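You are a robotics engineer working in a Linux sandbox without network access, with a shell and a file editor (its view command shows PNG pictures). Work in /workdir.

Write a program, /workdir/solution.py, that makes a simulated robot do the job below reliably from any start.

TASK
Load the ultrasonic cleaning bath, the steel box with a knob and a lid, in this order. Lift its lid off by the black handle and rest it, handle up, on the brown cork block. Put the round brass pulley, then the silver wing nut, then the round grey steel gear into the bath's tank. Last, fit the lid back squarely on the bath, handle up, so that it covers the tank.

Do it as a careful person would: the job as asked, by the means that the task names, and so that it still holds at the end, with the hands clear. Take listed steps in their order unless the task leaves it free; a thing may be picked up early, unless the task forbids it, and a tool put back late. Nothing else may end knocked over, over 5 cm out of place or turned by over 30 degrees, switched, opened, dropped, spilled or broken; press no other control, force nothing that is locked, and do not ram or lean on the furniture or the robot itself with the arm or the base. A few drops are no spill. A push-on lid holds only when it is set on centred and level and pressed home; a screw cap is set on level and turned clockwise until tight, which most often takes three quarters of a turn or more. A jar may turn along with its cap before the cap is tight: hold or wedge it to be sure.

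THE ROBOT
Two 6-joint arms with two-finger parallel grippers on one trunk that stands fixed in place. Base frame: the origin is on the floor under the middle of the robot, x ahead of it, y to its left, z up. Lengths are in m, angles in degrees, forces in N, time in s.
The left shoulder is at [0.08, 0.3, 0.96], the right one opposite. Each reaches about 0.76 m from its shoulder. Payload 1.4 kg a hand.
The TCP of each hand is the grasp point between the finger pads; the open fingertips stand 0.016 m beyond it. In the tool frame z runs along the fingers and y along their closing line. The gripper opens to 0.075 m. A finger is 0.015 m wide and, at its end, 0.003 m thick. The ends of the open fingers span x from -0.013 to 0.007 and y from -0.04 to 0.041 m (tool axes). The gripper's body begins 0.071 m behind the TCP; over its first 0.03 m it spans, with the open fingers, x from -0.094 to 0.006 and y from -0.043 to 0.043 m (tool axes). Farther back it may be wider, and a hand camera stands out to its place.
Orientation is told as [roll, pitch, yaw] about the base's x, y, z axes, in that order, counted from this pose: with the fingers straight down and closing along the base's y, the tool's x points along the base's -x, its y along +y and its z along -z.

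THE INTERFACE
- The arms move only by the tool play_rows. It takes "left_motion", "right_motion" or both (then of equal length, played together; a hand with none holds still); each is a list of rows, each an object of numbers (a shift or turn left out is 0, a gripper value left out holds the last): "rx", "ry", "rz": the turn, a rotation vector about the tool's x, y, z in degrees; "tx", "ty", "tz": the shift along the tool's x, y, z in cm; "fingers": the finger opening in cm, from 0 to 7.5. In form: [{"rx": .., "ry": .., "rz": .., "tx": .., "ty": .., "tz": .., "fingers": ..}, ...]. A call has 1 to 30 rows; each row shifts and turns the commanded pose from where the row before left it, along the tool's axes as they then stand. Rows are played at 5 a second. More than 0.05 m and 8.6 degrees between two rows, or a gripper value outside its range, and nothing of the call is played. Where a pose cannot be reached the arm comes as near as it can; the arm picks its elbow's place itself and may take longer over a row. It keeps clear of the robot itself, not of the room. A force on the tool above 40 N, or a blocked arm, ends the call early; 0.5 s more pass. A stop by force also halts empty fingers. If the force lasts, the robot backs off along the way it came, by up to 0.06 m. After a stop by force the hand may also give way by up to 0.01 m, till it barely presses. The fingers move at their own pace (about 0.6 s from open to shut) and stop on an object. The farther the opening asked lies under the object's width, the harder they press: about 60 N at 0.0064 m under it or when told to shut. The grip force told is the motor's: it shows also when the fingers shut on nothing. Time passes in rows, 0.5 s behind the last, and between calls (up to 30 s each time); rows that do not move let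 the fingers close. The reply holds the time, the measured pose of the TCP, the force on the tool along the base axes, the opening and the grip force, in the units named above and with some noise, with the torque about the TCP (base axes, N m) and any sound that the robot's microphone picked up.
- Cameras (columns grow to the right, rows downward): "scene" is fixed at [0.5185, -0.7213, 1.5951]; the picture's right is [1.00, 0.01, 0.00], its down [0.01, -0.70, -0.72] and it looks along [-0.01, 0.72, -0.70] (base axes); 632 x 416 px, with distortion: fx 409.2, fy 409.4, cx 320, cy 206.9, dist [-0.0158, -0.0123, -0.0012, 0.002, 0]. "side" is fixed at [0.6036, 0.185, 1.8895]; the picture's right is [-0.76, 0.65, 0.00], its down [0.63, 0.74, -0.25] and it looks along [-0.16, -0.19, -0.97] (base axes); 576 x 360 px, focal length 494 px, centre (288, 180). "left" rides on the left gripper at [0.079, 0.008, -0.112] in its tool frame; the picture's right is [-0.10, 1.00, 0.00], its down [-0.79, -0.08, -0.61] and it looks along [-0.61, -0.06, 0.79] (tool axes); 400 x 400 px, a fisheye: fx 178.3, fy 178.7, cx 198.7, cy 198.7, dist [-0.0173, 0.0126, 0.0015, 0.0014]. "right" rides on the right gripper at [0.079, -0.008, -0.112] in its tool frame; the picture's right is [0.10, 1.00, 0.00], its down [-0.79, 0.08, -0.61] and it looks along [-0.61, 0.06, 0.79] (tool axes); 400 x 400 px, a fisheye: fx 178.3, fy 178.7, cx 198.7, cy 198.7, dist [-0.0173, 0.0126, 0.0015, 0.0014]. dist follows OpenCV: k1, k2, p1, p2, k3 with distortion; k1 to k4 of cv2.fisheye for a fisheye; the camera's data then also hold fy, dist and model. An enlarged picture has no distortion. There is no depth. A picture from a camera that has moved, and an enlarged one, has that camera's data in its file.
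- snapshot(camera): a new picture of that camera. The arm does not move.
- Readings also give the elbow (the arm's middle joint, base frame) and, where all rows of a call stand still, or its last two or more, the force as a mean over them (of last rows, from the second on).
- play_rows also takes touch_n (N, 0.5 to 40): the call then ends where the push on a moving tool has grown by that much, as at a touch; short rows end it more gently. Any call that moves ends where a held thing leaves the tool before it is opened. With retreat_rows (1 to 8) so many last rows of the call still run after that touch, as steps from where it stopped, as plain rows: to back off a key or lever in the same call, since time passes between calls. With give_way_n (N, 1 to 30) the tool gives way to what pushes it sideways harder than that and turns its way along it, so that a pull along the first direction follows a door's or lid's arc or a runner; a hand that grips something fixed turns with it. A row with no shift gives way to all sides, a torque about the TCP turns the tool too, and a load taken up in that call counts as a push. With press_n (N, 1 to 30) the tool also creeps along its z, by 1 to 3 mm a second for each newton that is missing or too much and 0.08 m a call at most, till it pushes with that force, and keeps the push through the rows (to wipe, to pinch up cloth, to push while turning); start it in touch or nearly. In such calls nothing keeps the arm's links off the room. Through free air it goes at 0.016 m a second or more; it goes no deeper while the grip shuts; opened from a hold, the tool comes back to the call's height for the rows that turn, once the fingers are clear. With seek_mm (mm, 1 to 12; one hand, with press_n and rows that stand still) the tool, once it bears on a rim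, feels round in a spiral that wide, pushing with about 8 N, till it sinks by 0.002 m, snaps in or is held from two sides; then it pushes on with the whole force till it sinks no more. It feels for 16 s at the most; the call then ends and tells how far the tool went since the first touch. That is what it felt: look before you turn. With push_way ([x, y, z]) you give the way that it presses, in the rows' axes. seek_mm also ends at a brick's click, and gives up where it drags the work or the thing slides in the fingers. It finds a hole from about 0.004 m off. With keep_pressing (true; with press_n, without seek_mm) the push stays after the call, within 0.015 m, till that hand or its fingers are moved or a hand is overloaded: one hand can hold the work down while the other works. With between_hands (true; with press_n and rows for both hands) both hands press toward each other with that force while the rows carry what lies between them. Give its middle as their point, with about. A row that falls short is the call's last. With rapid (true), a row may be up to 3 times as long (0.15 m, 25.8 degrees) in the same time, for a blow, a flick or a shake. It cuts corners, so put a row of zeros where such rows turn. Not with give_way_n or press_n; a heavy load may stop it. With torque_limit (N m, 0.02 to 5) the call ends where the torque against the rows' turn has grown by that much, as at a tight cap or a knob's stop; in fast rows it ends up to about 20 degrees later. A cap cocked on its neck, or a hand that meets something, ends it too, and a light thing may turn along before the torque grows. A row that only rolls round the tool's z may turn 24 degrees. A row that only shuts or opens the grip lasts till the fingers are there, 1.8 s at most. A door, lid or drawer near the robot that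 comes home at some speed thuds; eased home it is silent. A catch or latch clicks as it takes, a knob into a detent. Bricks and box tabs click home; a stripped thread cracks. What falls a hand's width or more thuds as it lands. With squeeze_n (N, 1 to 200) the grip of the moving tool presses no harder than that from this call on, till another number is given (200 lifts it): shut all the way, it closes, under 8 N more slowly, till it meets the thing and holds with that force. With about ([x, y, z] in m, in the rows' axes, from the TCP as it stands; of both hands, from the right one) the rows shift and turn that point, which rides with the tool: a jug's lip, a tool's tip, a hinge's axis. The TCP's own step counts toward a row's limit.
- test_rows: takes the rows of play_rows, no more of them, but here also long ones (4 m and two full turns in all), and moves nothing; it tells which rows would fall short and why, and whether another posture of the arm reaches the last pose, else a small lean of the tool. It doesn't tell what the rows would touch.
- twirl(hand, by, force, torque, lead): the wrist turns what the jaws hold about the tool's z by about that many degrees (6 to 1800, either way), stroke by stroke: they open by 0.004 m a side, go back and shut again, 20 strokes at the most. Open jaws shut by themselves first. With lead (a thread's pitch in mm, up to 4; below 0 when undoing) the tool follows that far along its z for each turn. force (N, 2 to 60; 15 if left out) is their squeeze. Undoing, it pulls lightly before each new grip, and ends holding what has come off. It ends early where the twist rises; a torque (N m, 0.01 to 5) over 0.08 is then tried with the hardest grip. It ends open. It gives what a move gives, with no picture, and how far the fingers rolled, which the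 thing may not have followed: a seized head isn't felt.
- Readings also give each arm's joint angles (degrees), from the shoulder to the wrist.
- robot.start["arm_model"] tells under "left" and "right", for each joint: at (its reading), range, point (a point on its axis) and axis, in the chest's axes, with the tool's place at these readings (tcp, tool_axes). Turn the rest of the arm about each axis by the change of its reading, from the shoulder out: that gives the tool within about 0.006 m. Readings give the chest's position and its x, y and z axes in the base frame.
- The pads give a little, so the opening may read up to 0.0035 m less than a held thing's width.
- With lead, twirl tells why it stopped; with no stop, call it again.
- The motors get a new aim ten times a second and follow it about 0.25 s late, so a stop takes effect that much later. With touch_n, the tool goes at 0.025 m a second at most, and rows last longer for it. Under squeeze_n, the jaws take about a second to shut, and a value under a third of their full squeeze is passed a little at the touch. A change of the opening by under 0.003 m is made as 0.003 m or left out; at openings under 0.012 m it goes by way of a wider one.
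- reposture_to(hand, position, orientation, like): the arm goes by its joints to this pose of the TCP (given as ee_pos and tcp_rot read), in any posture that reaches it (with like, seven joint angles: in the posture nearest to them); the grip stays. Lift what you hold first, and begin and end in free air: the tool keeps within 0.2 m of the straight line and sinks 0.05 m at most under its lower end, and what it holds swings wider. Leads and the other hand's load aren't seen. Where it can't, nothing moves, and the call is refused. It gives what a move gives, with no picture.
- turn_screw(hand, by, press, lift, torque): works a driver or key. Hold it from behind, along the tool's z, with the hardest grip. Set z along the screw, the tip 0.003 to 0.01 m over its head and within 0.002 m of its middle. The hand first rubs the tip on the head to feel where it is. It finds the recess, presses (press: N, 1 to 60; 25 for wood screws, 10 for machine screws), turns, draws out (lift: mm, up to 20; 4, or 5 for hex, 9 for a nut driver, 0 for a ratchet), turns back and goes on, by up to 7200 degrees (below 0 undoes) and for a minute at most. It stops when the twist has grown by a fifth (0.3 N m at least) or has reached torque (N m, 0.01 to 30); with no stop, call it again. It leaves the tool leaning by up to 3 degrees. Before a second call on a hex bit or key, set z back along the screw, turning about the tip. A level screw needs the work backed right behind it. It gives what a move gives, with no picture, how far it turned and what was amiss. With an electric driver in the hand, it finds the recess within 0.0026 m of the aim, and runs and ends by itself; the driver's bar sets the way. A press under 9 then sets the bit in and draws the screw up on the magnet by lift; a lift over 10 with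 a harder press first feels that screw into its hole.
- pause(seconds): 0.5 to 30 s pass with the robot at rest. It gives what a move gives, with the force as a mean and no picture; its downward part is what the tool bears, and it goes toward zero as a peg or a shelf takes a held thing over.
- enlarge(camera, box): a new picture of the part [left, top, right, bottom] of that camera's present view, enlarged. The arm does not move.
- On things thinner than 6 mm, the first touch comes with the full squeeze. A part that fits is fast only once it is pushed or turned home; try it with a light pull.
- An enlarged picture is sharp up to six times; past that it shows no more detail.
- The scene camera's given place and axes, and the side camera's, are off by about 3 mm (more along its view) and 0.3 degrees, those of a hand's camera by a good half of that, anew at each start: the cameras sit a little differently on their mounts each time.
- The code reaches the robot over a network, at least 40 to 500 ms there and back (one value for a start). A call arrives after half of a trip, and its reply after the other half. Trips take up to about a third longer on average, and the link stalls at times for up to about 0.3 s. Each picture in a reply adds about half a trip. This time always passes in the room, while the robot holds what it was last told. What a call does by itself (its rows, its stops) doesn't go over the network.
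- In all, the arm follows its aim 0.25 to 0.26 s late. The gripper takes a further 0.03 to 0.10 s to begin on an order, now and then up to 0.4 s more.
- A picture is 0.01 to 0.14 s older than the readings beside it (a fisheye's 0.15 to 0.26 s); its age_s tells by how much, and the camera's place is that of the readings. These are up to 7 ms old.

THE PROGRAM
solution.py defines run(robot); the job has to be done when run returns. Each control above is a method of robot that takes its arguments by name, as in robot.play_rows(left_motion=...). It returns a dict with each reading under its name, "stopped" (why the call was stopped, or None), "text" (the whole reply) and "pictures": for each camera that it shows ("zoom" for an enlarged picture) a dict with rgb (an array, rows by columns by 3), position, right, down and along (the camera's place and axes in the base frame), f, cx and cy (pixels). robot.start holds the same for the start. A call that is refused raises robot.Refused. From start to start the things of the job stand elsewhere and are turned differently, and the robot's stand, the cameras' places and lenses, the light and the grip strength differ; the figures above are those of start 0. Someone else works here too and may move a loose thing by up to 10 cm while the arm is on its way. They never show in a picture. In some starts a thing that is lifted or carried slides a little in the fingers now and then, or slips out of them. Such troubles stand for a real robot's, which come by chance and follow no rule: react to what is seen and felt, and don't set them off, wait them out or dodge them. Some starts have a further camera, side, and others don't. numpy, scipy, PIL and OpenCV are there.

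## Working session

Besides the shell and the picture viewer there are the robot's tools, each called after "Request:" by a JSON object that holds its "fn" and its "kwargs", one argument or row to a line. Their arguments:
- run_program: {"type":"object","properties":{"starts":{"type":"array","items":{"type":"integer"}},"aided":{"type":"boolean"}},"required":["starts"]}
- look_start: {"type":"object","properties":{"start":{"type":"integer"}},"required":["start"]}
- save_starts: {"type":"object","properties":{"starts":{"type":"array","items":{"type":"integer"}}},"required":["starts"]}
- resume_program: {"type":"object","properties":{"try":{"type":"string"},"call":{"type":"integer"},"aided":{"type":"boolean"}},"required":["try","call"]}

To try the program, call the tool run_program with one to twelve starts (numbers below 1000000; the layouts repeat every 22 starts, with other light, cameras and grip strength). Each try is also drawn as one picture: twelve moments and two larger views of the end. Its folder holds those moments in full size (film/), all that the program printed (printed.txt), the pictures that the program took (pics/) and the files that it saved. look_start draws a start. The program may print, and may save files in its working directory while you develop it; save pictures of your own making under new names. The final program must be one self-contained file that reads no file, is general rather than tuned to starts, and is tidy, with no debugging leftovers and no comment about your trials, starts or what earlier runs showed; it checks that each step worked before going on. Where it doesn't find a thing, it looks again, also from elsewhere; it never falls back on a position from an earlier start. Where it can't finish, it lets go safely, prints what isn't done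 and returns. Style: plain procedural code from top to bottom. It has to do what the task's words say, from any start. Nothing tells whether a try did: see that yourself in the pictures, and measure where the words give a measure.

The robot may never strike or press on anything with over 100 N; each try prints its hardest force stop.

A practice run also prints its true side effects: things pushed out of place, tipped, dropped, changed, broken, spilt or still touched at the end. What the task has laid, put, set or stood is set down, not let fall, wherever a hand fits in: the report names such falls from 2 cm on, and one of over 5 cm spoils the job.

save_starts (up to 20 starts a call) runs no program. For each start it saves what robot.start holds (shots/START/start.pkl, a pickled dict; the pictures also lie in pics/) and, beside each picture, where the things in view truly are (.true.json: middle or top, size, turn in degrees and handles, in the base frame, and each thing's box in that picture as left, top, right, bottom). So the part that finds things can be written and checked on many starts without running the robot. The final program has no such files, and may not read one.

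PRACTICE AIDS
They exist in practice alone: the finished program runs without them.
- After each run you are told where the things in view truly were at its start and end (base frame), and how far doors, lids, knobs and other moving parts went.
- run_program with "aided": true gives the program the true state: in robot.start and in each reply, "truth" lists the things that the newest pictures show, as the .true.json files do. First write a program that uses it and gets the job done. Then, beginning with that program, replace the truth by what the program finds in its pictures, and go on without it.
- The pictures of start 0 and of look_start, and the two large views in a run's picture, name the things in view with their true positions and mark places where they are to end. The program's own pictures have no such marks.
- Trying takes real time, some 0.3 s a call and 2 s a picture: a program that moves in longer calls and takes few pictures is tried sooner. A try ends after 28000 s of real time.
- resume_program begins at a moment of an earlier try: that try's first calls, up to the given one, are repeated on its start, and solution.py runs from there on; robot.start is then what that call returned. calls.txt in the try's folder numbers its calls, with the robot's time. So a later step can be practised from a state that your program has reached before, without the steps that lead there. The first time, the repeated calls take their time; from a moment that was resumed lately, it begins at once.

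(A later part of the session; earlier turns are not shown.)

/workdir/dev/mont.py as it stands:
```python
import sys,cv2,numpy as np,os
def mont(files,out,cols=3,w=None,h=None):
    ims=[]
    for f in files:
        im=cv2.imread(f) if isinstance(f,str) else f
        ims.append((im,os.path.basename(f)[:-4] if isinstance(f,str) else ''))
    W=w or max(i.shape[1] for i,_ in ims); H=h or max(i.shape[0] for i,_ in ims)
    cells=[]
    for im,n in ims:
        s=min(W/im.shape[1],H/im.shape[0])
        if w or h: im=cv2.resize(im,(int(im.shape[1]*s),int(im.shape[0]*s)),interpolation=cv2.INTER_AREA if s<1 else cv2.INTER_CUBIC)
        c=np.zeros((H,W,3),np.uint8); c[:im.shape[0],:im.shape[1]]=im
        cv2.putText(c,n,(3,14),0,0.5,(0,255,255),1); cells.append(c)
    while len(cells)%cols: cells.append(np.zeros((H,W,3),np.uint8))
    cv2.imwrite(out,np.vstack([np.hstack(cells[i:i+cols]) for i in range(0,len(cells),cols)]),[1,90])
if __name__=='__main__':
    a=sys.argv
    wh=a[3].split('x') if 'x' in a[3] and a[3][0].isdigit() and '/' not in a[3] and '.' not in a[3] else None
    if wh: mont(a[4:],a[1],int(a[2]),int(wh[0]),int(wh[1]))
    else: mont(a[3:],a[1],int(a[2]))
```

Request:
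{"fn": "run_program", "kwargs": {
  "starts": [262,263,264,265,266,267,268,269,271,273,277,278]
}}

```text
start 262: the program ran to its end; ended at 629 s after 271 calls; force stops 0; side effects: none; picture: runs/032_start262/film.png
truly, at the start (base frame, m): bath lid middle [0.54, -0.09, 0.976], turned -90.0 degrees; sanding block middle [0.492, 0.238, 0.795], turned -144.0 degrees; brass pulley middle [0.573, -0.425, 0.79], turned 95.0 degrees; wing nut middle [0.524, -0.374, 0.79], turned 7.0 degrees; steel gear middle [0.424, -0.356, 0.789], turned 170.0 degrees; ultrasonic bath middle [0.552, -0.09, 0.87], turned -90.0 degrees; ultrasonic bath power button middle [0.462, -0.185, 0.806], slid to -0.0 (shut 0.0, open 0.002); ultrasonic bath timer knob middle [0.456, -0.124, 0.812], turned to 0.0 degrees (shut 0.0, open 270.0); large screwdriver middle [0.544, 0.493, 0.792], turned -112.0 degrees; bath plug middle [0.652, -0.244, 0.8], turned -85.0 degrees; t-handle key middle [0.595, 0.435, 0.784], turned -35.0 degrees; bath cord middle [0.646, -0.195, 0.794]; small screwdriver middle [0.539, 0.556, 0.786], turned -128.0 degrees; black lever middle [0.605, 0.502, 0.787], turned -162.0 degrees; sheet offcut middle [0.696, 0.355, 0.781], turned -90.0 degrees; digital scale tare button middle [0.709, -0.38, 0.799], slid to -0.0 (shut 0.0, open 0.002)
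truly, at the end (base frame, m): bath lid middle [0.543, -0.089, 0.976], turned -89.0 degrees; sanding block middle [0.492, 0.238, 0.795], turned -143.0 degrees; brass pulley middle [0.558, -0.041, 0.85], turned 21.0 degrees; steel gear middle [0.557, -0.085, 0.849], turned 126.0 degrees; ultrasonic bath middle [0.552, -0.09, 0.87], turned -90.0 degrees; feed handwheel middle [0.462, 0.63, 0.815], turned to 0.0 degrees (shut 0.0, open 360.0); cross slide handwheel middle [0.384, 0.753, 0.827], turned to -0.0 degrees (shut 0.0, open 360.0); tailstock handwheel middle [0.526, 0.612, 0.883], turned to -0.0 degrees (shut 0.0, open 360.0); cross slide middle [0.472, 0.743, 0.849], slid to -0.0 (shut -0.022, open 0.009); large screwdriver middle [0.544, 0.493, 0.792], turned -112.0 degrees; small screwdriver middle [0.539, 0.556, 0.786], turned -128.0 degrees; lathe carriage middle [0.466, 0.753, 0.825], slid to 0.0 (shut -0.066, open 0.018); half-turned bar middle [0.526, 0.777, 0.885], turned 86.0 degrees
truly, parts that move: ultrasonic bath power button slides from 0 (shut) to 2 (open) mm: -0 at the start, -0 to -0 on the way, -0 at the end; ultrasonic bath timer knob turns from 0 (shut) to 270 (open) degrees: 0 at the start, 0 to 0 on the way, 0 at the end; digital scale tare button slides from 0 (shut) to 2 (open) mm: -0 at the start, -0 to -0 on the way, -0 at the end; feed handwheel turns from 0 (shut) to 360 (open) degrees: 0 at the start, 0 to 0 on the way, 0 at the end; cross slide handwheel turns from 0 (shut) to 360 (open) degrees: -0 at the start, -0 to -0 on the way, -0 at the end; tailstock handwheel turns from 0 (shut) to 360 (open) degrees: -0 at the start, -0 to -0 on the way, -0 at the end; cross slide slides from -22 (shut) to 9 (open) mm: -0 at the start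, -0 to -0 on the way, -0 at the end; lathe carriage slides from -66 (shut) to 18 (open) mm: 0 at the start, 0 to 0 on the way, 0 at the end
Done.

start 263: the program ran to its end; ended at 601 s after 275 calls; force stops 0; side effects: none; picture: runs/032_start263/film.png
truly, at the start (base frame, m): bath lid middle [0.54, -0.04, 0.976], turned -90.0 degrees; sanding block middle [0.464, 0.165, 0.795], turned -91.0 degrees; brass pulley middle [0.612, -0.366, 0.79], turned 33.0 degrees; wing nut middle [0.441, -0.383, 0.79], turned 179.0 degrees; steel gear middle [0.427, -0.285, 0.789], turned -87.0 degrees; ultrasonic bath middle [0.552, -0.04, 0.87], turned -90.0 degrees; ultrasonic bath power button middle [0.462, -0.135, 0.806], slid to -0.0 (shut 0.0, open 0.002); ultrasonic bath timer knob middle [0.456, -0.074, 0.812], turned to 0.0 degrees (shut 0.0, open 270.0); large screwdriver middle [0.544, 0.543, 0.792], turned -112.0 degrees; bath plug middle [0.652, -0.194, 0.8], turned -85.0 degrees; t-handle key middle [0.595, 0.485, 0.784], turned -35.0 degrees; digital scale tare button middle [0.709, -0.33, 0.799], slid to -0.0 (shut 0.0, open 0.002); sheet offcut middle [0.696, 0.405, 0.781], turned -90.0 degrees; small screwdriver middle [0.539, 0.606, 0.786], turned -128.0 degrees; black lever middle [0.605, 0.552, 0.787], turned -162.0 degrees; spacer tube middle [0.726, 0.402, 0.787], turned -117.0 degrees
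truly, at the end (base frame, m): bath lid middle [0.543, -0.042, 0.976], turned -88.0 degrees; sanding block middle [0.464, 0.165, 0.795], turned -91.0 degrees; brass pulley middle [0.571, -0.112, 0.85], turned 124.0 degrees; steel gear middle [0.56, -0.008, 0.849], turned 80.0 degrees; ultrasonic bath middle [0.552, -0.04, 0.87], turned -90.0 degrees; feed handwheel middle [0.462, 0.68, 0.815], turned to 0.0 degrees (shut 0.0, open 360.0); tailstock handwheel middle [0.526, 0.662, 0.883], turned to -0.0 degrees (shut 0.0, open 360.0); cross slide handwheel middle [0.384, 0.803, 0.827], turned to -0.0 degrees (shut 0.0, open 360.0); large screwdriver middle [0.544, 0.543, 0.792], turned -112.0 degrees; small screwdriver middle [0.539, 0.606, 0.786], turned -128.0 degrees; cross slide middle [0.472, 0.793, 0.849], slid to -0.0 (shut -0.022, open 0.009); lathe carriage middle [0.466, 0.803, 0.825], slid to 0.0 (shut -0.066, open 0.018)
truly, parts that move: ultrasonic bath power button slides from 0 (shut) to 2 (open) mm: -0 at the start, -0 to -0 on the way, -0 at the end; ultrasonic bath timer knob turns from 0 (shut) to 270 (open) degrees: 0 at the start, 0 to 0 on the way, 0 at the end; digital scale tare button slides from 0 (shut) to 2 (open) mm: -0 at the start, -0 to -0 on the way, -0 at the end; feed handwheel turns from 0 (shut) to 360 (open) degrees: 0 at the start, 0 to 0 on the way, 0 at the end; tailstock handwheel turns from 0 (shut) to 360 (open) degrees: -0 at the start, -0 to -0 on the way, -0 at the end; cross slide slides from -22 (shut) to 9 (open) mm: -0 at the start, -0 to -0 on the way, -0 at the end; drill lever turns from 0 (shut) to 72 (open) degrees: -0 at the start, -0 to -0 on the way, -0 at the end; drill switch turns from 0 (shut) to 24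 (open) degrees: 0 at the start, 0 to 0 on the way, 0 at the end
Done.

start 264: the program ran to its end; ended at 672 s after 284 calls; force stops 0; side effects: none; picture: runs/032_start264/film.png
truly, at the start (base frame, m): bath lid middle [0.59, 0.01, 0.976], turned -90.0 degrees; sanding block middle [0.541, 0.22, 0.795], turned -99.0 degrees; brass pulley middle [0.63, -0.264, 0.79], turned 68.0 degrees; wing nut middle [0.533, -0.197, 0.79], turned -122.0 degrees; steel gear middle [0.606, -0.343, 0.789], turned -12.0 degrees; ultrasonic bath middle [0.602, 0.01, 0.87], turned -90.0 degrees; ultrasonic bath power button middle [0.512, -0.085, 0.806], slid to -0.0 (shut 0.0, open 0.002); ultrasonic bath timer knob middle [0.506, -0.024, 0.812], turned to 0.0 degrees (shut 0.0, open 270.0); large screwdriver middle [0.594, 0.593, 0.792], turned -112.0 degrees; bath plug middle [0.702, -0.144, 0.8], turned -85.0 degrees; t-handle key middle [0.645, 0.535, 0.784], turned -35.0 degrees; digital scale tare button middle [0.759, -0.28, 0.799], slid to -0.0 (shut 0.0, open 0.002); bath cord middle [0.696, -0.095, 0.794]; sheet offcut middle [0.746, 0.455, 0.781], turned -90.0 degrees; small screwdriver middle [0.589, 0.656, 0.786], turned -128.0 degrees; aluminium bar middle [0.795, 0.289, 0.791], turned 87.0 degrees
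truly, at the end (base frame, m): bath lid middle [0.592, 0.008, 0.976], turned -90.0 degrees; sanding block middle [0.541, 0.22, 0.795], turned -99.0 degrees; brass pulley middle [0.63, 0.1, 0.85], turned 159.0 degrees; wing nut middle [0.635, 0.02, 0.851], turned 114.0 degrees; steel gear middle [0.624, 0.074, 0.858], turned 83.0 degrees; ultrasonic bath middle [0.602, 0.01, 0.87], turned -90.0 degrees; feed handwheel middle [0.512, 0.73, 0.815], turned to 0.0 degrees (shut 0.0, open 360.0); tailstock handwheel middle [0.576, 0.712, 0.883], turned to -0.0 degrees (shut 0.0, open 360.0)
truly, parts that move: ultrasonic bath power button slides from 0 (shut) to 2 (open) mm: -0 at the start, -0 to -0 on the way, -0 at the end; ultrasonic bath timer knob turns from 0 (shut) to 270 (open) degrees: 0 at the start, 0 to 0 on the way, 0 at the end; digital scale tare button slides from 0 (shut) to 2 (open) mm: -0 at the start, -0 to -0 on the way, -0 at the end; feed handwheel turns from 0 (shut) to 360 (open) degrees: 0 at the start, 0 to 0 on the way, 0 at the end; tailstock handwheel turns from 0 (shut) to 360 (open) degrees: -0 at the start, -0 to -0 on the way, -0 at the end; drill lever turns from 0 (shut) to 72 (open) degrees: -0 at the start, -0 to -0 on the way, -0 at the end; drill switch turns from 0 (shut) to 24 (open) degrees: 0 at the start, 0 to 0 on the way, 0 at the end; drill quill slides from 0 (shut) to 36 (open) mm: -0 at the start, -0 to -0 on the way, -0 at the end
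Done.

start 265: the program ran to its end; ended at 615 s after 282 calls; force stops 0; side effects: none; picture: runs/032_start265/film.png
truly, at the start (base frame, m): bath lid middle [0.54, 0.01, 0.976], turned -90.0 degrees; sanding block middle [0.508, 0.255, 0.795], turned 136.0 degrees; brass pulley middle [0.551, -0.342, 0.79], turned -29.0 degrees; wing nut middle [0.54, -0.291, 0.79], turned -143.0 degrees; steel gear middle [0.617, -0.321, 0.789], turned 79.0 degrees; ultrasonic bath middle [0.552, 0.01, 0.87], turned -90.0 degrees; ultrasonic bath power button middle [0.462, -0.085, 0.806], slid to -0.0 (shut 0.0, open 0.002); ultrasonic bath timer knob middle [0.456, -0.024, 0.812], turned to 0.0 degrees (shut 0.0, open 270.0); bath plug middle [0.652, -0.144, 0.8], turned -85.0 degrees; large screwdriver middle [0.544, 0.593, 0.792], turned -112.0 degrees; digital scale tare button middle [0.709, -0.28, 0.799], slid to -0.0 (shut 0.0, open 0.002); t-handle key middle [0.595, 0.535, 0.784], turned -35.0 degrees; bath cord middle [0.646, -0.095, 0.794]; sheet offcut middle [0.696, 0.455, 0.781], turned -90.0 degrees; aluminium bar middle [0.745, 0.289, 0.791], turned 87.0 degrees; brass bar middle [0.745, 0.246, 0.791], turned 86.0 degrees
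truly, at the end (base frame, m): bath lid middle [0.543, 0.012, 0.976], turned -91.0 degrees; sanding block middle [0.509, 0.255, 0.795], turned 136.0 degrees; brass pulley middle [0.577, -0.07, 0.85], turned 137.0 degrees; steel gear middle [0.561, -0.048, 0.858], turned 176.0 degrees; ultrasonic bath middle [0.552, 0.01, 0.87], turned -90.0 degrees; large screwdriver middle [0.544, 0.593, 0.792], turned -112.0 degrees; small screwdriver middle [0.539, 0.656, 0.786], turned -128.0 degrees
truly, parts that move: ultrasonic bath power button slides from 0 (shut) to 2 (open) mm: -0 at the start, -0 to -0 on the way, -0 at the end; ultrasonic bath timer knob turns from 0 (shut) to 270 (open) degrees: 0 at the start, 0 to 0 on the way, 0 at the end; digital scale tare button slides from 0 (shut) to 2 (open) mm: -0 at the start, -0 to -0 on the way, -0 at the end; feed handwheel turns from 0 (shut) to 360 (open) degrees: 0 at the start, 0 to 0 on the way, 0 at the end; tailstock handwheel turns from 0 (shut) to 360 (open) degrees: -0 at the start, -0 to -0 on the way, -0 at the end; drill lever turns from 0 (shut) to 72 (open) degrees: -0 at the start, -0 to -0 on the way, -0 at the end; drill switch turns from 0 (shut) to 24 (open) degrees: 0 at the start, 0 to 0 on the way, 0 at the end; drill quill slides from 0 (shut) to 36 (open) mm: -0 at the start, -0 to -0 on the way, -0 at the end
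Done.

start 266: the program ran to its end; ended at 552 s after 250 calls; force stops 0; side effects: none; picture: runs/032_start266/film.png
truly, at the start (base frame, m): bath lid middle [0.523, -0.03, 0.976], turned -104.0 degrees; sanding block middle [0.47, 0.201, 0.795], turned 27.0 degrees; brass pulley middle [0.64, -0.331, 0.79], turned 153.0 degrees; wing nut middle [0.499, -0.375, 0.79], turned -168.0 degrees; steel gear middle [0.471, -0.218, 0.789], turned -95.0 degrees; ultrasonic bath middle [0.535, -0.033, 0.87], turned -104.0 degrees; ultrasonic bath power button middle [0.424, -0.102, 0.806], slid to -0.0 (shut 0.0, open 0.002); large screwdriver middle [0.544, 0.493, 0.792], turned -112.0 degrees; bath cord middle [0.61, -0.167, 0.799]; bath plug middle [0.648, -0.25, 0.8], turned -93.0 degrees; ultrasonic bath timer knob middle [0.433, -0.042, 0.812], turned to 0.0 degrees (shut 0.0, open 270.0); t-handle key middle [0.595, 0.435, 0.784], turned -35.0 degrees; small screwdriver middle [0.539, 0.556, 0.786], turned -128.0 degrees; black lever middle [0.605, 0.502, 0.787], turned -162.0 degrees; sheet offcut middle [0.696, 0.355, 0.781], turned -90.0 degrees; digital scale tare button middle [0.709, -0.38, 0.799], slid to -0.0 (shut 0.0, open 0.002)
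truly, at the end (base frame, m): bath lid middle [0.524, -0.029, 0.976], turned -104.0 degrees; sanding block middle [0.47, 0.201, 0.795], turned 27.0 degrees; brass pulley middle [0.519, -0.115, 0.85], turned -131.0 degrees; steel gear middle [0.557, 0.046, 0.849], turned -94.0 degrees; ultrasonic bath middle [0.535, -0.033, 0.87], turned -104.0 degrees; feed handwheel middle [0.462, 0.63, 0.815], turned to 0.0 degrees (shut 0.0, open 360.0); cross slide handwheel middle [0.384, 0.753, 0.827], turned to -0.0 degrees (shut 0.0, open 360.0); tailstock handwheel middle [0.526, 0.612, 0.883], turned to -0.0 degrees (shut 0.0, open 360.0); cross slide middle [0.472, 0.743, 0.849], slid to -0.0 (shut -0.022, open 0.009); large screwdriver middle [0.544, 0.493, 0.792], turned -112.0 degrees; small screwdriver middle [0.539, 0.556, 0.786], turned -128.0 degrees
truly, parts that move: ultrasonic bath power button slides from 0 (shut) to 2 (open) mm: -0 at the start, -0 to -0 on the way, -0 at the end; ultrasonic bath timer knob turns from 0 (shut) to 270 (open) degrees: 0 at the start, 0 to 0 on the way, 0 at the end; digital scale tare button slides from 0 (shut) to 2 (open) mm: -0 at the start, -0 to -0 on the way, -0 at the end; feed handwheel turns from 0 (shut) to 360 (open) degrees: 0 at the start, 0 to 0 on the way, 0 at the end; cross slide handwheel turns from 0 (shut) to 360 (open) degrees: -0 at the start, -0 to -0 on the way, -0 at the end; tailstock handwheel turns from 0 (shut) to 360 (open) degrees: -0 at the start, -0 to -0 on the way, -0 at the end; cross slide slides from -22 (shut) to 9 (open) mm: -0 at the start, -0 to -0 on the way, -0 at the end; lathe carriage slides from -66 (shut) to 18 (open) mm: 0 at the start, 0 to 0 on the way, 0 at the end
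Done.

start 267: the program ran to its end; ended at 616 s after 282 calls; force stops 0; side effects: none; picture: runs/032_start267/film.png
truly, at the start (base frame, m): bath lid middle [0.54, -0.04, 0.976], turned -90.0 degrees; sanding block middle [0.495, 0.188, 0.795], turned -79.0 degrees; brass pulley middle [0.552, -0.378, 0.79], turned 32.0 degrees; wing nut middle [0.493, -0.28, 0.79], turned -11.0 degrees; steel gear middle [0.484, -0.378, 0.789], turned 103.0 degrees; ultrasonic bath middle [0.552, -0.04, 0.87], turned -90.0 degrees; ultrasonic bath power button middle [0.462, -0.135, 0.806], slid to -0.0 (shut 0.0, open 0.002); ultrasonic bath timer knob middle [0.456, -0.074, 0.812], turned to 0.0 degrees (shut 0.0, open 270.0); large screwdriver middle [0.544, 0.543, 0.792], turned -112.0 degrees; bath plug middle [0.652, -0.194, 0.8], turned -85.0 degrees; bath cord middle [0.646, -0.145, 0.794]; digital scale tare button middle [0.709, -0.33, 0.799], slid to -0.0 (shut 0.0, open 0.002); small screwdriver middle [0.539, 0.606, 0.786], turned -128.0 degrees; black lever middle [0.605, 0.552, 0.787], turned -162.0 degrees; aluminium bar middle [0.745, 0.239, 0.791], turned 87.0 degrees; brass bar middle [0.745, 0.196, 0.791], turned 86.0 degrees
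truly, at the end (base frame, m): bath lid middle [0.545, -0.043, 0.976], turned -89.0 degrees; sanding block middle [0.496, 0.188, 0.795], turned -79.0 degrees; brass pulley middle [0.562, -0.113, 0.85], turned 127.0 degrees; wing nut middle [0.549, -0.001, 0.85], turned -88.0 degrees; ultrasonic bath middle [0.552, -0.04, 0.87], turned -90.0 degrees; large screwdriver middle [0.544, 0.543, 0.792], turned -112.0 degrees; small screwdriver middle [0.539, 0.606, 0.786], turned -128.0 degrees; black lever middle [0.605, 0.552, 0.787], turned -162.0 degrees
truly, parts that move: ultrasonic bath power button slides from 0 (shut) to 2 (open) mm: -0 at the start, -0 to -0 on the way, -0 at the end; ultrasonic bath timer knob turns from 0 (shut) to 270 (open) degrees: 0 at the start, 0 to 0 on the way, 0 at the end; digital scale tare button slides from 0 (shut) to 2 (open) mm: -0 at the start, -0 to -0 on the way, -0 at the end; feed handwheel turns from 0 (shut) to 360 (open) degrees: 0 at the start, 0 to 0 on the way, 0 at the end; tailstock handwheel turns from 0 (shut) to 360 (open) degrees: -0 at the start, -0 to -0 on the way, -0 at the end; drill lever turns from 0 (shut) to 72 (open) degrees: -0 at the start, -0 to -0 on the way, -0 at the end; drill switch turns from 0 (shut) to 24 (open) degrees: 0 at the start, 0 to 0 on the way, 0 at the end; table clamp screw turns from 0 (shut) to 360 (open) degrees: 0 at the start, 0 to 0 on the way, 0 at the end
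Done.

start 268: the program ran to its end; ended at 612 s after 254 calls; force stops 0; side effects: none; picture: runs/032_start268/film.png
truly, at the start (base frame, m): bath lid middle [0.54, -0.04, 0.976], turned -90.0 degrees; sanding block middle [0.512, 0.255, 0.795], turned 11.0 degrees; brass pulley middle [0.62, -0.31, 0.79], turned 105.0 degrees; wing nut middle [0.503, -0.311, 0.79], turned -87.0 degrees; steel gear middle [0.563, -0.33, 0.789], turned -88.0 degrees; ultrasonic bath middle [0.552, -0.04, 0.87], turned -90.0 degrees; ultrasonic bath power button middle [0.462, -0.135, 0.806], slid to -0.0 (shut 0.0, open 0.002); ultrasonic bath timer knob middle [0.456, -0.074, 0.812], turned to 0.0 degrees (shut 0.0, open 270.0); large screwdriver middle [0.544, 0.543, 0.792], turned -112.0 degrees; bath plug middle [0.652, -0.194, 0.8], turned -85.0 degrees; t-handle key middle [0.595, 0.485, 0.784], turned -35.0 degrees; bath cord middle [0.646, -0.145, 0.794]; digital scale tare button middle [0.709, -0.33, 0.799], slid to -0.0 (shut 0.0, open 0.002); sheet offcut middle [0.696, 0.405, 0.781], turned -90.0 degrees; small screwdriver middle [0.539, 0.606, 0.786], turned -128.0 degrees; black lever middle [0.605, 0.552, 0.787], turned -162.0 degrees
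truly, at the end (base frame, m): bath lid middle [0.544, -0.041, 0.976], turned -88.0 degrees; sanding block middle [0.512, 0.255, 0.795], turned 11.0 degrees; brass pulley middle [0.565, -0.118, 0.85], turned -164.0 degrees; wing nut middle [0.559, -0.021, 0.85], turned -89.0 degrees; steel gear middle [0.559, 0.046, 0.849], turned 10.0 degrees; ultrasonic bath middle [0.552, -0.04, 0.87], turned -90.0 degrees; feed handwheel middle [0.462, 0.68, 0.815], turned to 0.0 degrees (shut 0.0, open 360.0); tailstock handwheel middle [0.526, 0.662, 0.883], turned to -0.0 degrees (shut 0.0, open 360.0); cross slide handwheel middle [0.384, 0.803, 0.827], turned to -0.0 degrees (shut 0.0, open 360.0); large screwdriver middle [0.544, 0.543, 0.792], turned -112.0 degrees; small screwdriver middle [0.539, 0.606, 0.786], turned -128.0 degrees; live centre middle [0.526, 0.756, 0.885], turned to 0.0 degrees (shut 0.0, open 360.0); cross slide middle [0.472, 0.793, 0.849], slid to -0.0 (shut -0.022, open 0.009)
truly, parts that move: ultrasonic bath power button slides from 0 (shut) to 2 (open) mm: -0 at the start, -0 to -0 on the way, -0 at the end; ultrasonic bath timer knob turns from 0 (shut) to 270 (open) degrees: 0 at the start, 0 to 0 on the way, 0 at the end; digital scale tare button slides from 0 (shut) to 2 (open) mm: -0 at the start, -0 to -0 on the way, -0 at the end; feed handwheel turns from 0 (shut) to 360 (open) degrees: 0 at the start, 0 to 0 on the way, 0 at the end; tailstock handwheel turns from 0 (shut) to 360 (open) degrees: -0 at the start, -0 to -0 on the way, -0 at the end; cross slide handwheel turns from 0 (shut) to 360 (open) degrees: -0 at the start, -0 to -0 on the way, -0 at the end; live centre turns from 0 (shut) to 360 (open) degrees: 0 at the start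, 0 to 0 on the way, 0 at the end; cross slide slides from -22 (shut) to 9 (open) mm: -0 at the start, -0 to -0 on the way, -0 at the end
Done.

start 269: the program ran to its end; ended at 689 s after 310 calls; force stops 0; side effects: none; picture: runs/032_start269/film.png
truly, at the start (base frame, m): bath lid middle [0.513, 0.092, 0.976], turned 177.0 degrees; sanding block middle [0.463, 0.355, 0.795], turned -116.0 degrees; brass pulley middle [0.634, -0.351, 0.79], turned 116.0 degrees; wing nut middle [0.47, -0.168, 0.79], turned 141.0 degrees; steel gear middle [0.527, -0.247, 0.789], turned -94.0 degrees; ultrasonic bath middle [0.512, 0.08, 0.87], turned 177.0 degrees; ultrasonic bath power button middle [0.423, 0.176, 0.806], slid to -0.0 (shut 0.0, open 0.002); ultrasonic bath timer knob middle [0.484, 0.178, 0.812], turned to 0.0 degrees (shut 0.0, open 270.0); bath cord middle [0.534, -0.07, 0.798]; bath plug middle [0.649, -0.1, 0.8], turned -90.0 degrees; digital scale tare button middle [0.709, -0.23, 0.799], slid to -0.0 (shut 0.0, open 0.002); job card middle [0.705, -0.435, 0.781], turned -96.0 degrees; large screwdriver middle [0.544, 0.643, 0.792], turned -112.0 degrees; brass bar middle [0.745, 0.296, 0.791], turned 86.0 degrees; t-handle key middle [0.595, 0.585, 0.784], turned -35.0 degrees; aluminium bar middle [0.745, 0.339, 0.791], turned 87.0 degrees
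truly, at the end (base frame, m): bath lid middle [0.514, 0.088, 0.976], turned 177.0 degrees; sanding block middle [0.464, 0.355, 0.795], turned -116.0 degrees; brass pulley middle [0.599, 0.085, 0.85], turned 123.0 degrees; wing nut middle [0.435, 0.129, 0.85], turned -168.0 degrees; steel gear middle [0.439, 0.108, 0.854], turned -50.0 degrees; ultrasonic bath middle [0.512, 0.08, 0.87], turned 177.0 degrees; large screwdriver middle [0.544, 0.643, 0.792], turned -112.0 degrees; feed handwheel middle [0.462, 0.78, 0.815], turned to 0.0 degrees (shut 0.0, open 360.0); tailstock handwheel middle [0.526, 0.762, 0.883], turned to -0.0 degrees (shut 0.0, open 360.0)
truly, parts that move: ultrasonic bath power button slides from 0 (shut) to 2 (open) mm: -0 at the start, -0 to -0 on the way, -0 at the end; ultrasonic bath timer knob turns from 0 (shut) to 270 (open) degrees: 0 at the start, 0 to 0 on the way, 0 at the end; digital scale tare button slides from 0 (shut) to 2 (open) mm: -0 at the start, -0 to -0 on the way, -0 at the end; feed handwheel turns from 0 (shut) to 360 (open) degrees: 0 at the start, 0 to 0 on the way, 0 at the end; tailstock handwheel turns from 0 (shut) to 360 (open) degrees: -0 at the start, -0 to -0 on the way, -0 at the end; drill lever turns from 0 (shut) to 72 (open) degrees: -0 at the start, -0 to -0 on the way, -0 at the end; drill switch turns from 0 (shut) to 24 (open) degrees: 0 at the start, 0 to 0 on the way, 0 at the end; drill quill slides from 0 (shut) to 36 (open) mm: -0 at the start, -0 to -0 on the way, -0 at the end
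Done.

start 271: the program ran to its end; ended at 608 s after 257 calls; force stops 0; side effects: none; picture: runs/032_start271/film.png
truly, at the start (base frame, m): bath lid middle [0.39, 0.21, 0.976], turned -90.0 degrees; sanding block middle [0.372, 0.49, 0.795], turned 132.0 degrees; brass pulley middle [0.483, -0.201, 0.79], turned -40.0 degrees; wing nut middle [0.319, 0.05, 0.79], turned 159.0 degrees; steel gear middle [0.479, -0.082, 0.789], turned 79.0 degrees; ultrasonic bath middle [0.402, 0.21, 0.87], turned -90.0 degrees; job card middle [0.555, -0.285, 0.781], turned -96.0 degrees; measuring jug middle [0.571, -0.462, 0.845], turned -140.0 degrees; ink pad middle [0.675, -0.335, 0.788], turned -90.0 degrees; digital scale tare button middle [0.559, -0.08, 0.799], slid to -0.0 (shut 0.0, open 0.002); inspection stamp middle [0.67, -0.24, 0.811], turned -67.0 degrees; soap cup middle [0.705, -0.428, 0.815], turned -102.0 degrees; ultrasonic bath timer knob middle [0.306, 0.176, 0.812], turned to 0.0 degrees (shut 0.0, open 270.0); bath plug middle [0.502, 0.056, 0.8], turned -85.0 degrees; digital scale middle [0.645, -0.025, 0.789], turned -90.0 degrees; large screwdriver middle [0.394, 0.793, 0.792], turned -112.0 degrees
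truly, at the end (base frame, m): bath lid middle [0.392, 0.214, 0.976], turned -90.0 degrees; sanding block middle [0.372, 0.49, 0.795], turned 132.0 degrees; brass pulley middle [0.416, 0.295, 0.85], turned 90.0 degrees; wing nut middle [0.405, 0.133, 0.85], turned -75.0 degrees; steel gear middle [0.368, 0.198, 0.849], turned 67.0 degrees; ultrasonic bath middle [0.402, 0.21, 0.87], turned -90.0 degrees; large screwdriver middle [0.394, 0.793, 0.792], turned -112.0 degrees; ultrasonic bath timer knob middle [0.306, 0.176, 0.812], turned to 0.0 degrees (shut 0.0, open 270.0); t-handle key middle [0.445, 0.735, 0.784], turned -35.0 degrees; measuring jug middle [0.571, -0.462, 0.845], turned -140.0 degrees
truly, parts that move: digital scale tare button slides from 0 (shut) to 2 (open) mm: -0 at the start, -0 to -0 on the way, -0 at the end; ultrasonic bath timer knob turns from 0 (shut) to 270 (open) degrees: 0 at the start, 0 to 0 on the way, 0 at the end; drill lever turns from 0 (shut) to 72 (open) degrees: -0 at the start, -0 to -0 on the way, -0 at the end; drill switch turns from 0 (shut) to 24 (open) degrees: 0 at the start, 0 to 0 on the way, 0 at the end; ultrasonic bath power button slides from 0 (shut) to 2 (open) mm: -0 at the start, -0 to -0 on the way, -0 at the end; drill quill slides from 0 (shut) to 36 (open) mm: -0 at the start, -0 to -0 on the way, -0 at the end; drill chuck turns from 0 (shut) to 360 (open) degrees: 0 at the start, 0 to 0 on the way, 0 at the end; table clamp screw turns from 0 (shut) to 360 (open) degrees: 0 at the start, 0 to 0 on the way, 0 at the end
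Done.

start 273: the program ran to its end; ended at 587 s after 236 calls; force stops 0; side effects: none; picture: runs/032_start273/film.png
truly, at the start (base frame, m): bath lid middle [0.595, -0.079, 0.976], turned -94.0 degrees; sanding block middle [0.525, 0.236, 0.795], turned 151.0 degrees; brass pulley middle [0.565, -0.373, 0.79], turned 87.0 degrees; wing nut middle [0.506, -0.422, 0.79], turned 34.0 degrees; steel gear middle [0.502, -0.349, 0.789], turned -21.0 degrees; ultrasonic bath middle [0.607, -0.08, 0.87], turned -94.0 degrees; ultrasonic bath power button middle [0.511, -0.168, 0.806], slid to -0.0 (shut 0.0, open 0.002); ultrasonic bath timer knob middle [0.508, -0.107, 0.812], turned to 0.0 degrees (shut 0.0, open 270.0); large screwdriver middle [0.594, 0.493, 0.792], turned -112.0 degrees; t-handle key middle [0.645, 0.435, 0.784], turned -35.0 degrees; bath plug middle [0.702, -0.243, 0.8], turned -83.0 degrees; small screwdriver middle [0.589, 0.556, 0.786], turned -128.0 degrees; bath cord middle [0.698, -0.193, 0.795]; black lever middle [0.655, 0.502, 0.787], turned -162.0 degrees; feed handwheel middle [0.512, 0.63, 0.815], turned to 0.0 degrees (shut 0.0, open 360.0); tailstock handwheel middle [0.576, 0.612, 0.883], turned to -0.0 degrees (shut 0.0, open 360.0)
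truly, at the end (base frame, m): bath lid middle [0.601, -0.082, 0.976], turned -93.0 degrees; sanding block middle [0.525, 0.236, 0.795], turned 151.0 degrees; brass pulley middle [0.631, -0.16, 0.85], turned 174.0 degrees; wing nut middle [0.645, -0.061, 0.85], turned -94.0 degrees; steel gear middle [0.627, 0.004, 0.849], turned 13.0 degrees; ultrasonic bath middle [0.607, -0.08, 0.87], turned -94.0 degrees; cross slide handwheel middle [0.434, 0.753, 0.827], turned to -0.0 degrees (shut 0.0, open 360.0); feed handwheel middle [0.512, 0.63, 0.815], turned to 0.0 degrees (shut 0.0, open 360.0); tailstock handwheel middle [0.576, 0.612, 0.883], turned to -0.0 degrees (shut 0.0, open 360.0); cross slide middle [0.522, 0.743, 0.849], slid to -0.0 (shut -0.022, open 0.009); lathe carriage middle [0.516, 0.753, 0.825], slid to 0.0 (shut -0.066, open 0.018); large screwdriver middle [0.594, 0.493, 0.792], turned -112.0 degrees; small screwdriver middle [0.589, 0.556, 0.786], turned -128.0 degrees
truly, parts that move: ultrasonic bath power button slides from 0 (shut) to 2 (open) mm: -0 at the start, -0 to -0 on the way, -0 at the end; ultrasonic bath timer knob turns from 0 (shut) to 270 (open) degrees: 0 at the start, 0 to 0 on the way, 0 at the end; feed handwheel turns from 0 (shut) to 360 (open) degrees: 0 at the start, 0 to 0 on the way, 0 at the end; tailstock handwheel turns from 0 (shut) to 360 (open) degrees: -0 at the start, -0 to -0 on the way, -0 at the end; digital scale tare button slides from 0 (shut) to 2 (open) mm: -0 at the start, -0 to -0 on the way, -0 at the end; cross slide slides from -22 (shut) to 9 (open) mm: -0 at the start, -0 to -0 on the way, -0 at the end; lathe carriage slides from -66 (shut) to 18 (open) mm: 0 at the start, 0 to 0 on the way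, 0 at the end; drill lever turns from 0 (shut) to 72 (open) degrees: -0 at the start, -0 to -0 on the way, -0 at the end
Done.

start 277: the program ran to its end; ended at 609 s after 273 calls; force stops 0; side effects: none; picture: runs/032_start277/film.png
truly, at the start (base frame, m): bath lid middle [0.59, 0.01, 0.976], turned -90.0 degrees; sanding block middle [0.569, 0.275, 0.795], turned 155.0 degrees; brass pulley middle [0.7, -0.286, 0.79], turned 17.0 degrees; wing nut middle [0.476, -0.247, 0.79], turned -72.0 degrees; steel gear middle [0.536, -0.275, 0.789], turned 178.0 degrees; ultrasonic bath middle [0.602, 0.01, 0.87], turned -90.0 degrees; ultrasonic bath power button middle [0.512, -0.085, 0.806], slid to -0.0 (shut 0.0, open 0.002); ultrasonic bath timer knob middle [0.506, -0.024, 0.812], turned to 0.0 degrees (shut 0.0, open 270.0); large screwdriver middle [0.594, 0.593, 0.792], turned -112.0 degrees; bath plug middle [0.702, -0.144, 0.8], turned -85.0 degrees; t-handle key middle [0.645, 0.535, 0.784], turned -35.0 degrees; digital scale tare button middle [0.759, -0.28, 0.799], slid to -0.0 (shut 0.0, open 0.002); bath cord middle [0.696, -0.095, 0.794]; sheet offcut middle [0.746, 0.455, 0.781], turned -90.0 degrees; small screwdriver middle [0.589, 0.656, 0.786], turned -128.0 degrees; aluminium bar middle [0.795, 0.289, 0.791], turned 87.0 degrees
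truly, at the end (base frame, m): bath lid middle [0.592, 0.011, 0.976], turned -90.0 degrees; sanding block middle [0.569, 0.275, 0.795], turned 155.0 degrees; brass pulley middle [0.635, 0.082, 0.85], turned 84.0 degrees; wing nut middle [0.64, 0.04, 0.845], turned -51.0 degrees; steel gear middle [0.605, 0.086, 0.857], turned -127.0 degrees; ultrasonic bath middle [0.602, 0.01, 0.87], turned -90.0 degrees; feed handwheel middle [0.512, 0.73, 0.815], turned to 0.0 degrees (shut 0.0, open 360.0)
truly, parts that move: ultrasonic bath power button slides from 0 (shut) to 2 (open) mm: -0 at the start, -0 to -0 on the way, -0 at the end; ultrasonic bath timer knob turns from 0 (shut) to 270 (open) degrees: 0 at the start, 0 to 0 on the way, 0 at the end; digital scale tare button slides from 0 (shut) to 2 (open) mm: -0 at the start, -0 to -0 on the way, -0 at the end; feed handwheel turns from 0 (shut) to 360 (open) degrees: 0 at the start, 0 to 0 on the way, 0 at the end; tailstock handwheel turns from 0 (shut) to 360 (open) degrees: -0 at the start, -0 to -0 on the way, -0 at the end; drill lever turns from 0 (shut) to 72 (open) degrees: -0 at the start, -0 to -0 on the way, -0 at the end; drill switch turns from 0 (shut) to 24 (open) degrees: 0 at the start, 0 to 0 on the way, 0 at the end; drill quill slides from 0 (shut) to 36 (open) mm: -0 at the start, -0 to -0 on the way, -0 at the end
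Done.

start 278: the program ran to its end; ended at 761 s after 338 calls; force stops 0; side effects: none; picture: runs/032_start278/film.png
truly, at the start (base frame, m): bath lid middle [0.59, 0.01, 0.976], turned -90.0 degrees; sanding block middle [0.509, 0.331, 0.795], turned 47.0 degrees; brass pulley middle [0.69, -0.24, 0.79], turned 154.0 degrees; wing nut middle [0.478, -0.253, 0.79], turned 50.0 degrees; steel gear middle [0.576, -0.299, 0.789], turned -97.0 degrees; ultrasonic bath middle [0.602, 0.01, 0.87], turned -90.0 degrees; ultrasonic bath power button middle [0.512, -0.085, 0.806], slid to -0.0 (shut 0.0, open 0.002); ultrasonic bath timer knob middle [0.506, -0.024, 0.812], turned to 0.0 degrees (shut 0.0, open 270.0); large screwdriver middle [0.594, 0.593, 0.792], turned -112.0 degrees; bath plug middle [0.702, -0.144, 0.8], turned -85.0 degrees; t-handle key middle [0.645, 0.535, 0.784], turned -35.0 degrees; digital scale tare button middle [0.759, -0.28, 0.799], slid to -0.0 (shut 0.0, open 0.002); bath cord middle [0.696, -0.095, 0.794]; sheet offcut middle [0.746, 0.455, 0.781], turned -90.0 degrees; small screwdriver middle [0.589, 0.656, 0.786], turned -128.0 degrees; aluminium bar middle [0.795, 0.289, 0.791], turned 87.0 degrees
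truly, at the end (base frame, m): bath lid middle [0.592, 0.009, 0.976], turned -89.0 degrees; sanding block middle [0.509, 0.331, 0.795], turned 47.0 degrees; brass pulley middle [0.622, 0.087, 0.85], turned -126.0 degrees; steel gear middle [0.647, 0.104, 0.859], turned -43.0 degrees; ultrasonic bath middle [0.602, 0.01, 0.87], turned -90.0 degrees; feed handwheel middle [0.512, 0.73, 0.815], turned to 0.0 degrees (shut 0.0, open 360.0)
truly, parts that move: ultrasonic bath power button slides from 0 (shut) to 2 (open) mm: -0 at the start, -0 to -0 on the way, -0 at the end; ultrasonic bath timer knob turns from 0 (shut) to 270 (open) degrees: 0 at the start, 0 to 0 on the way, 0 at the end; digital scale tare button slides from 0 (shut) to 2 (open) mm: -0 at the start, -0 to -0 on the way, -0 at the end; feed handwheel turns from 0 (shut) to 360 (open) degrees: 0 at the start, 0 to 0 on the way, 0 at the end; tailstock handwheel turns from 0 (shut) to 360 (open) degrees: -0 at the start, -0 to -0 on the way, -0 at the end; drill lever turns from 0 (shut) to 72 (open) degrees: -0 at the start, -0 to -0 on the way, -0 at the end; drill switch turns from 0 (shut) to 24 (open) degrees: 0 at the start, 0 to 0 on the way, 0 at the end; motor shaft turns from 0 (shut) to 360 (open) degrees: -0 at the start, -0 to -0 on the way, -0 at the end
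Done.
```

```bash
cd /workdir; cat dev/tanks.py; python3 dev/tanks.py 032 && cp dev/o.jpg dev/tanks32.jpg; python3 dev/lids.py 032 && cp dev/o.jpg dev/lids32.jpg; for d in runs/032_*; do echo $d $(grep -c reposture $d/calls.txt) $(cat $d/printed.txt | tr '\n' ' '); done
```

```text
import sys,glob,json,cv2,numpy as np
sys.path.insert(0,'/workdir/dev')
from mont import mont
ims=[]
for run in sorted(glob.glob(f'/workdir/runs/{sys.argv[1]}_*')):
    fixed=[np.array(json.load(open(f))['position']) for f in glob.glob(run+'/pics/000_s*.json')]
    z=[f for f in sorted(glob.glob(run+'/pics/*_zoom.json')) if min(np.linalg.norm(json.load(open(f))['position']-p) for p in fixed)>0.05]
    im=cv2.imread(z[-1].replace('.json','.png'))
    im=(255*(im/255.)**0.75).astype(np.uint8)
    s=min(420/im.shape[1],320/im.shape[0]); im=cv2.resize(im,None,fx=s,fy=s,interpolation=cv2.INTER_AREA)
    cv2.putText(im,run.split('_')[-1],(4,18),0,0.6,(0,0,255),2); ims.append(im)
mont(ims,'/workdir/dev/o.jpg',4,420,320)
runs/032_start262 1 Done.
runs/032_start263 0 Done.
runs/032_start264 0 Done.
runs/032_start265 0 Done.
runs/032_start266 0 Done.
runs/032_start267 0 Done.
runs/032_start268 0 Done.
runs/032_start269 0 Done.
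runs/032_start271 0 Done.
runs/032_start273 0 Done.
runs/032_start277 0 Done.
runs/032_start278 0 Done.
```

View /workdir/dev/tanks32.jpg

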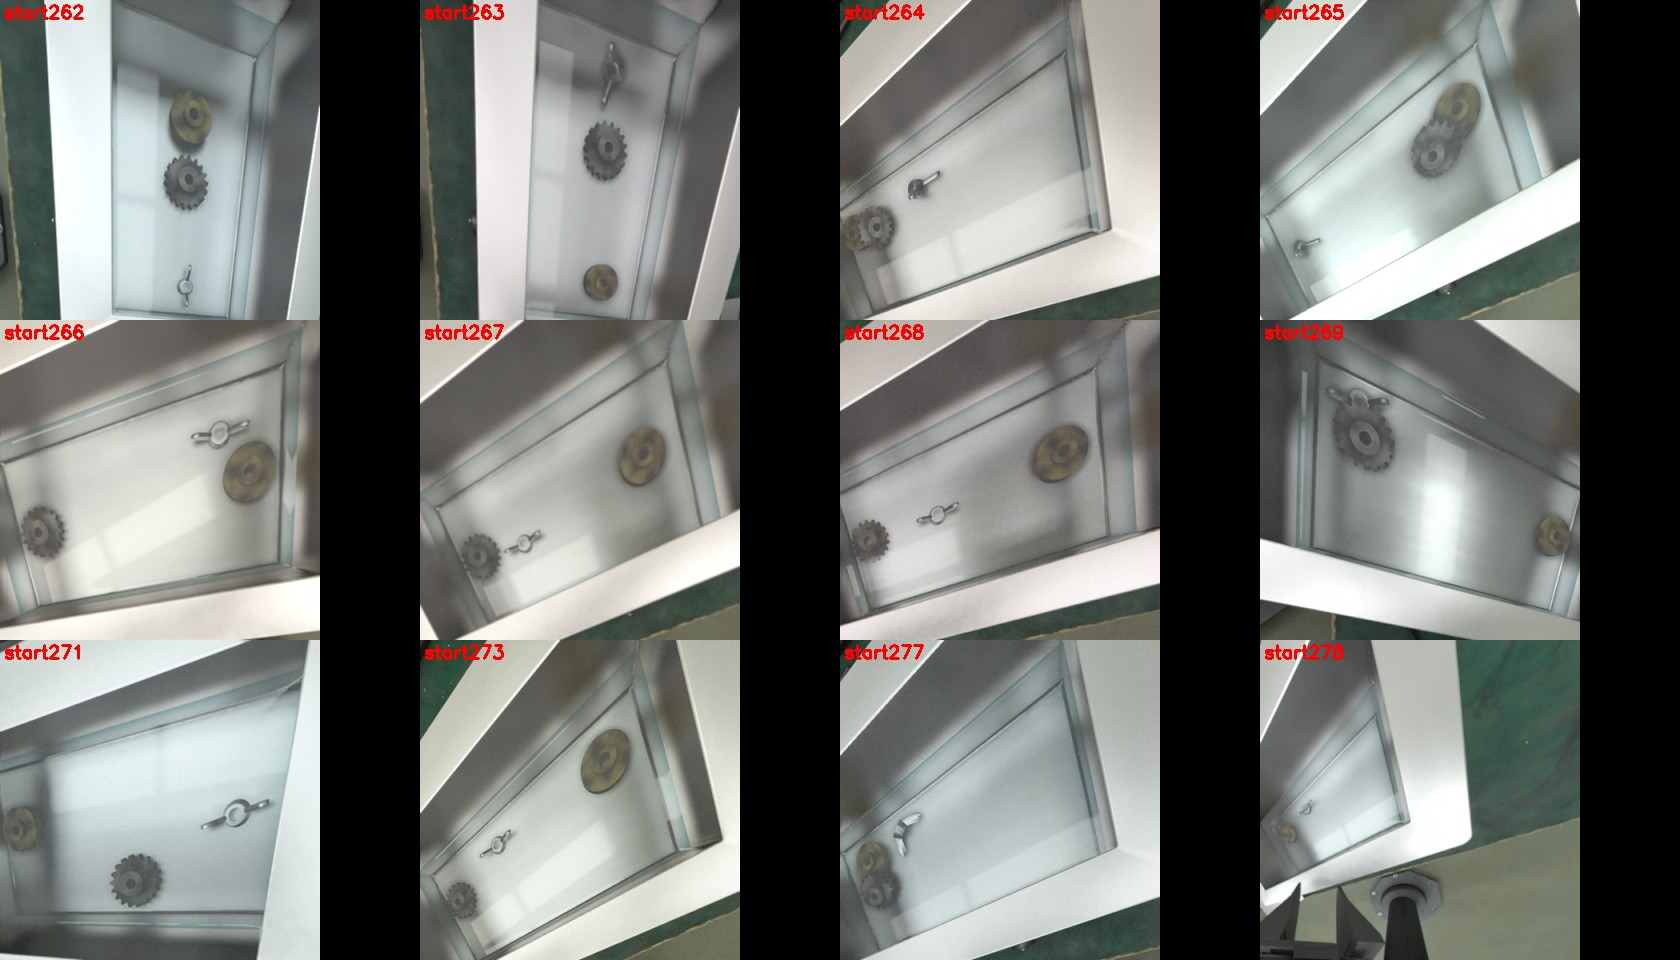

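View /workdir/dev/lids32.jpg

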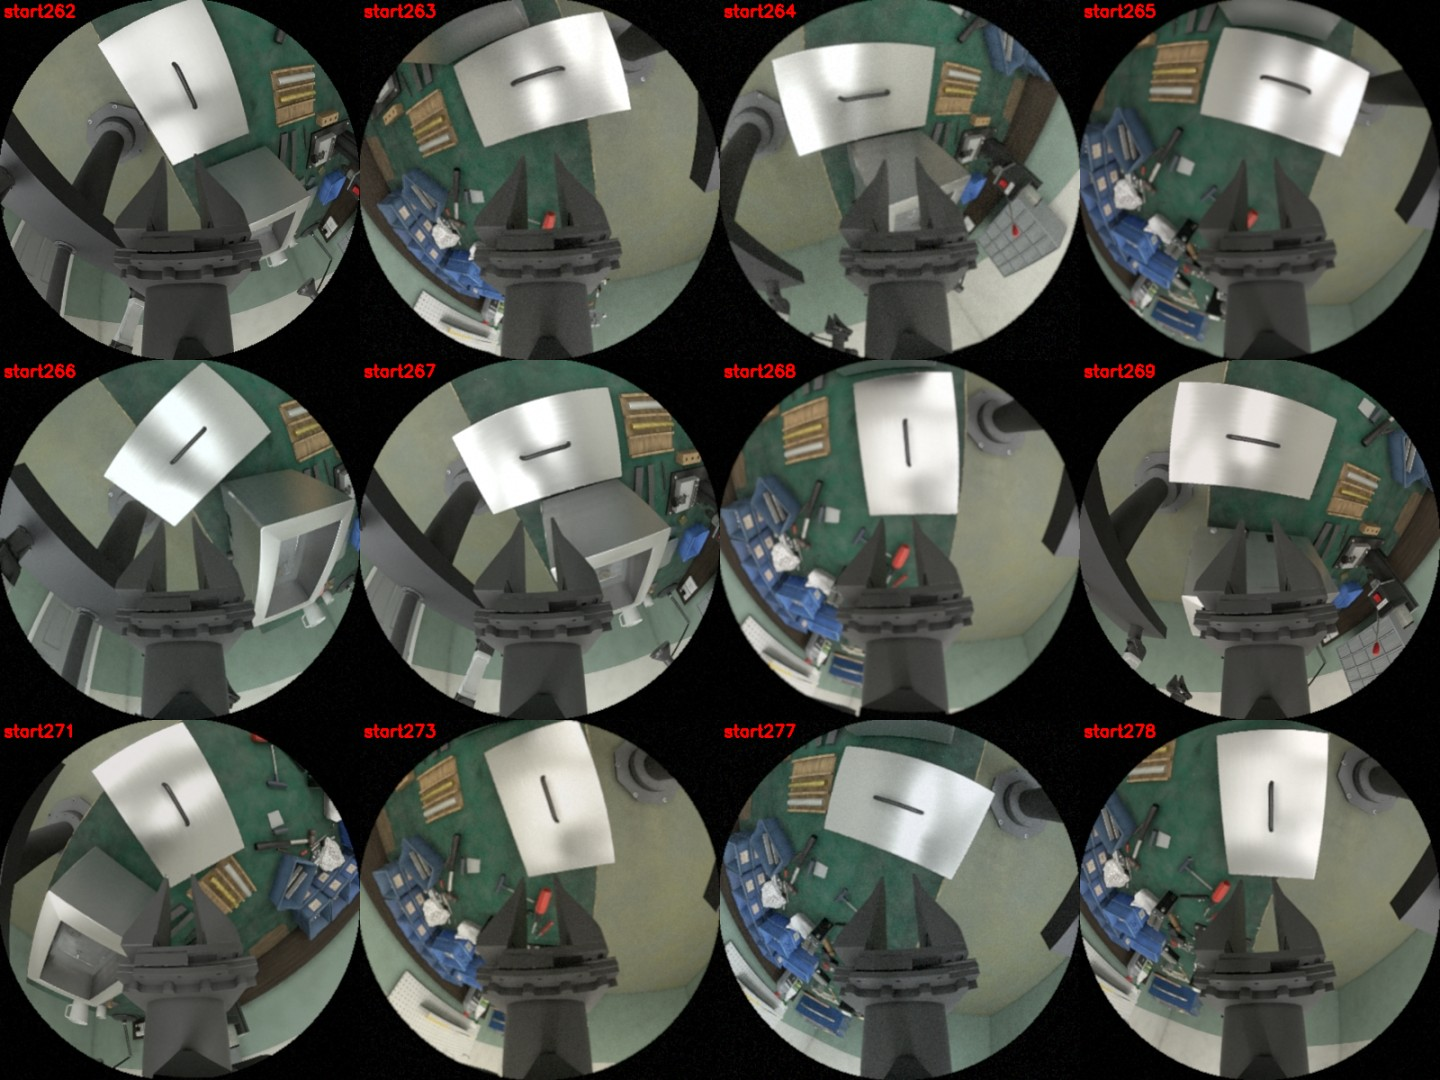

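```bash
cd /workdir && grep -n -B6 -A8 reposture runs/032_start262/calls.txt | cut -c1-260; echo; ls runs/032_start278/pics | grep png | tail -40 | tr '\n' ' '
```

```text
205-205 481.4 s play_rows
206-206 481.7 s snapshot
207-207 485.1 s play_rows
208-208 487.0 s play_rows
209-209 488.2 s play_rows
210-210 490.6 s play_rows
211:211 491.5 s reposture_to
212-212 492.7 s play_rows
213-213 494.7 s play_rows
214-214 496.5 s play_rows
215-215 498.7 s play_rows
216-216 505.5 s play_rows
217-217 506.9 s play_rows
218-218 507.1 s enlarge
219-219 514.5 s play_rows

084_zoom.png 088_right.png 090_right.png 092_right.png 095_right.png 099_right.png 101_right.png 103_right.png 106_right.png 113_zoom.png 117_right.png 118_zoom.png 122_zoom.png 146_zoom.png 147_right.png 174_zoom.png 177_zoom.png 179_right.png 182_zoom.png 184_zoom.png 188_zoom.png 190_right.png 193_zoom.png 198_zoom.png 221_zoom.png 222_right.png 248_zoom.png 251_zoom.png 254_right.png 255_zoom.png 259_zoom.png 286_zoom.png 287_right.png 326_zoom.png 330_zoom.png 332_left.png 337_left.png 361_zoom.png 368_left.png 387_zoom.png 
```

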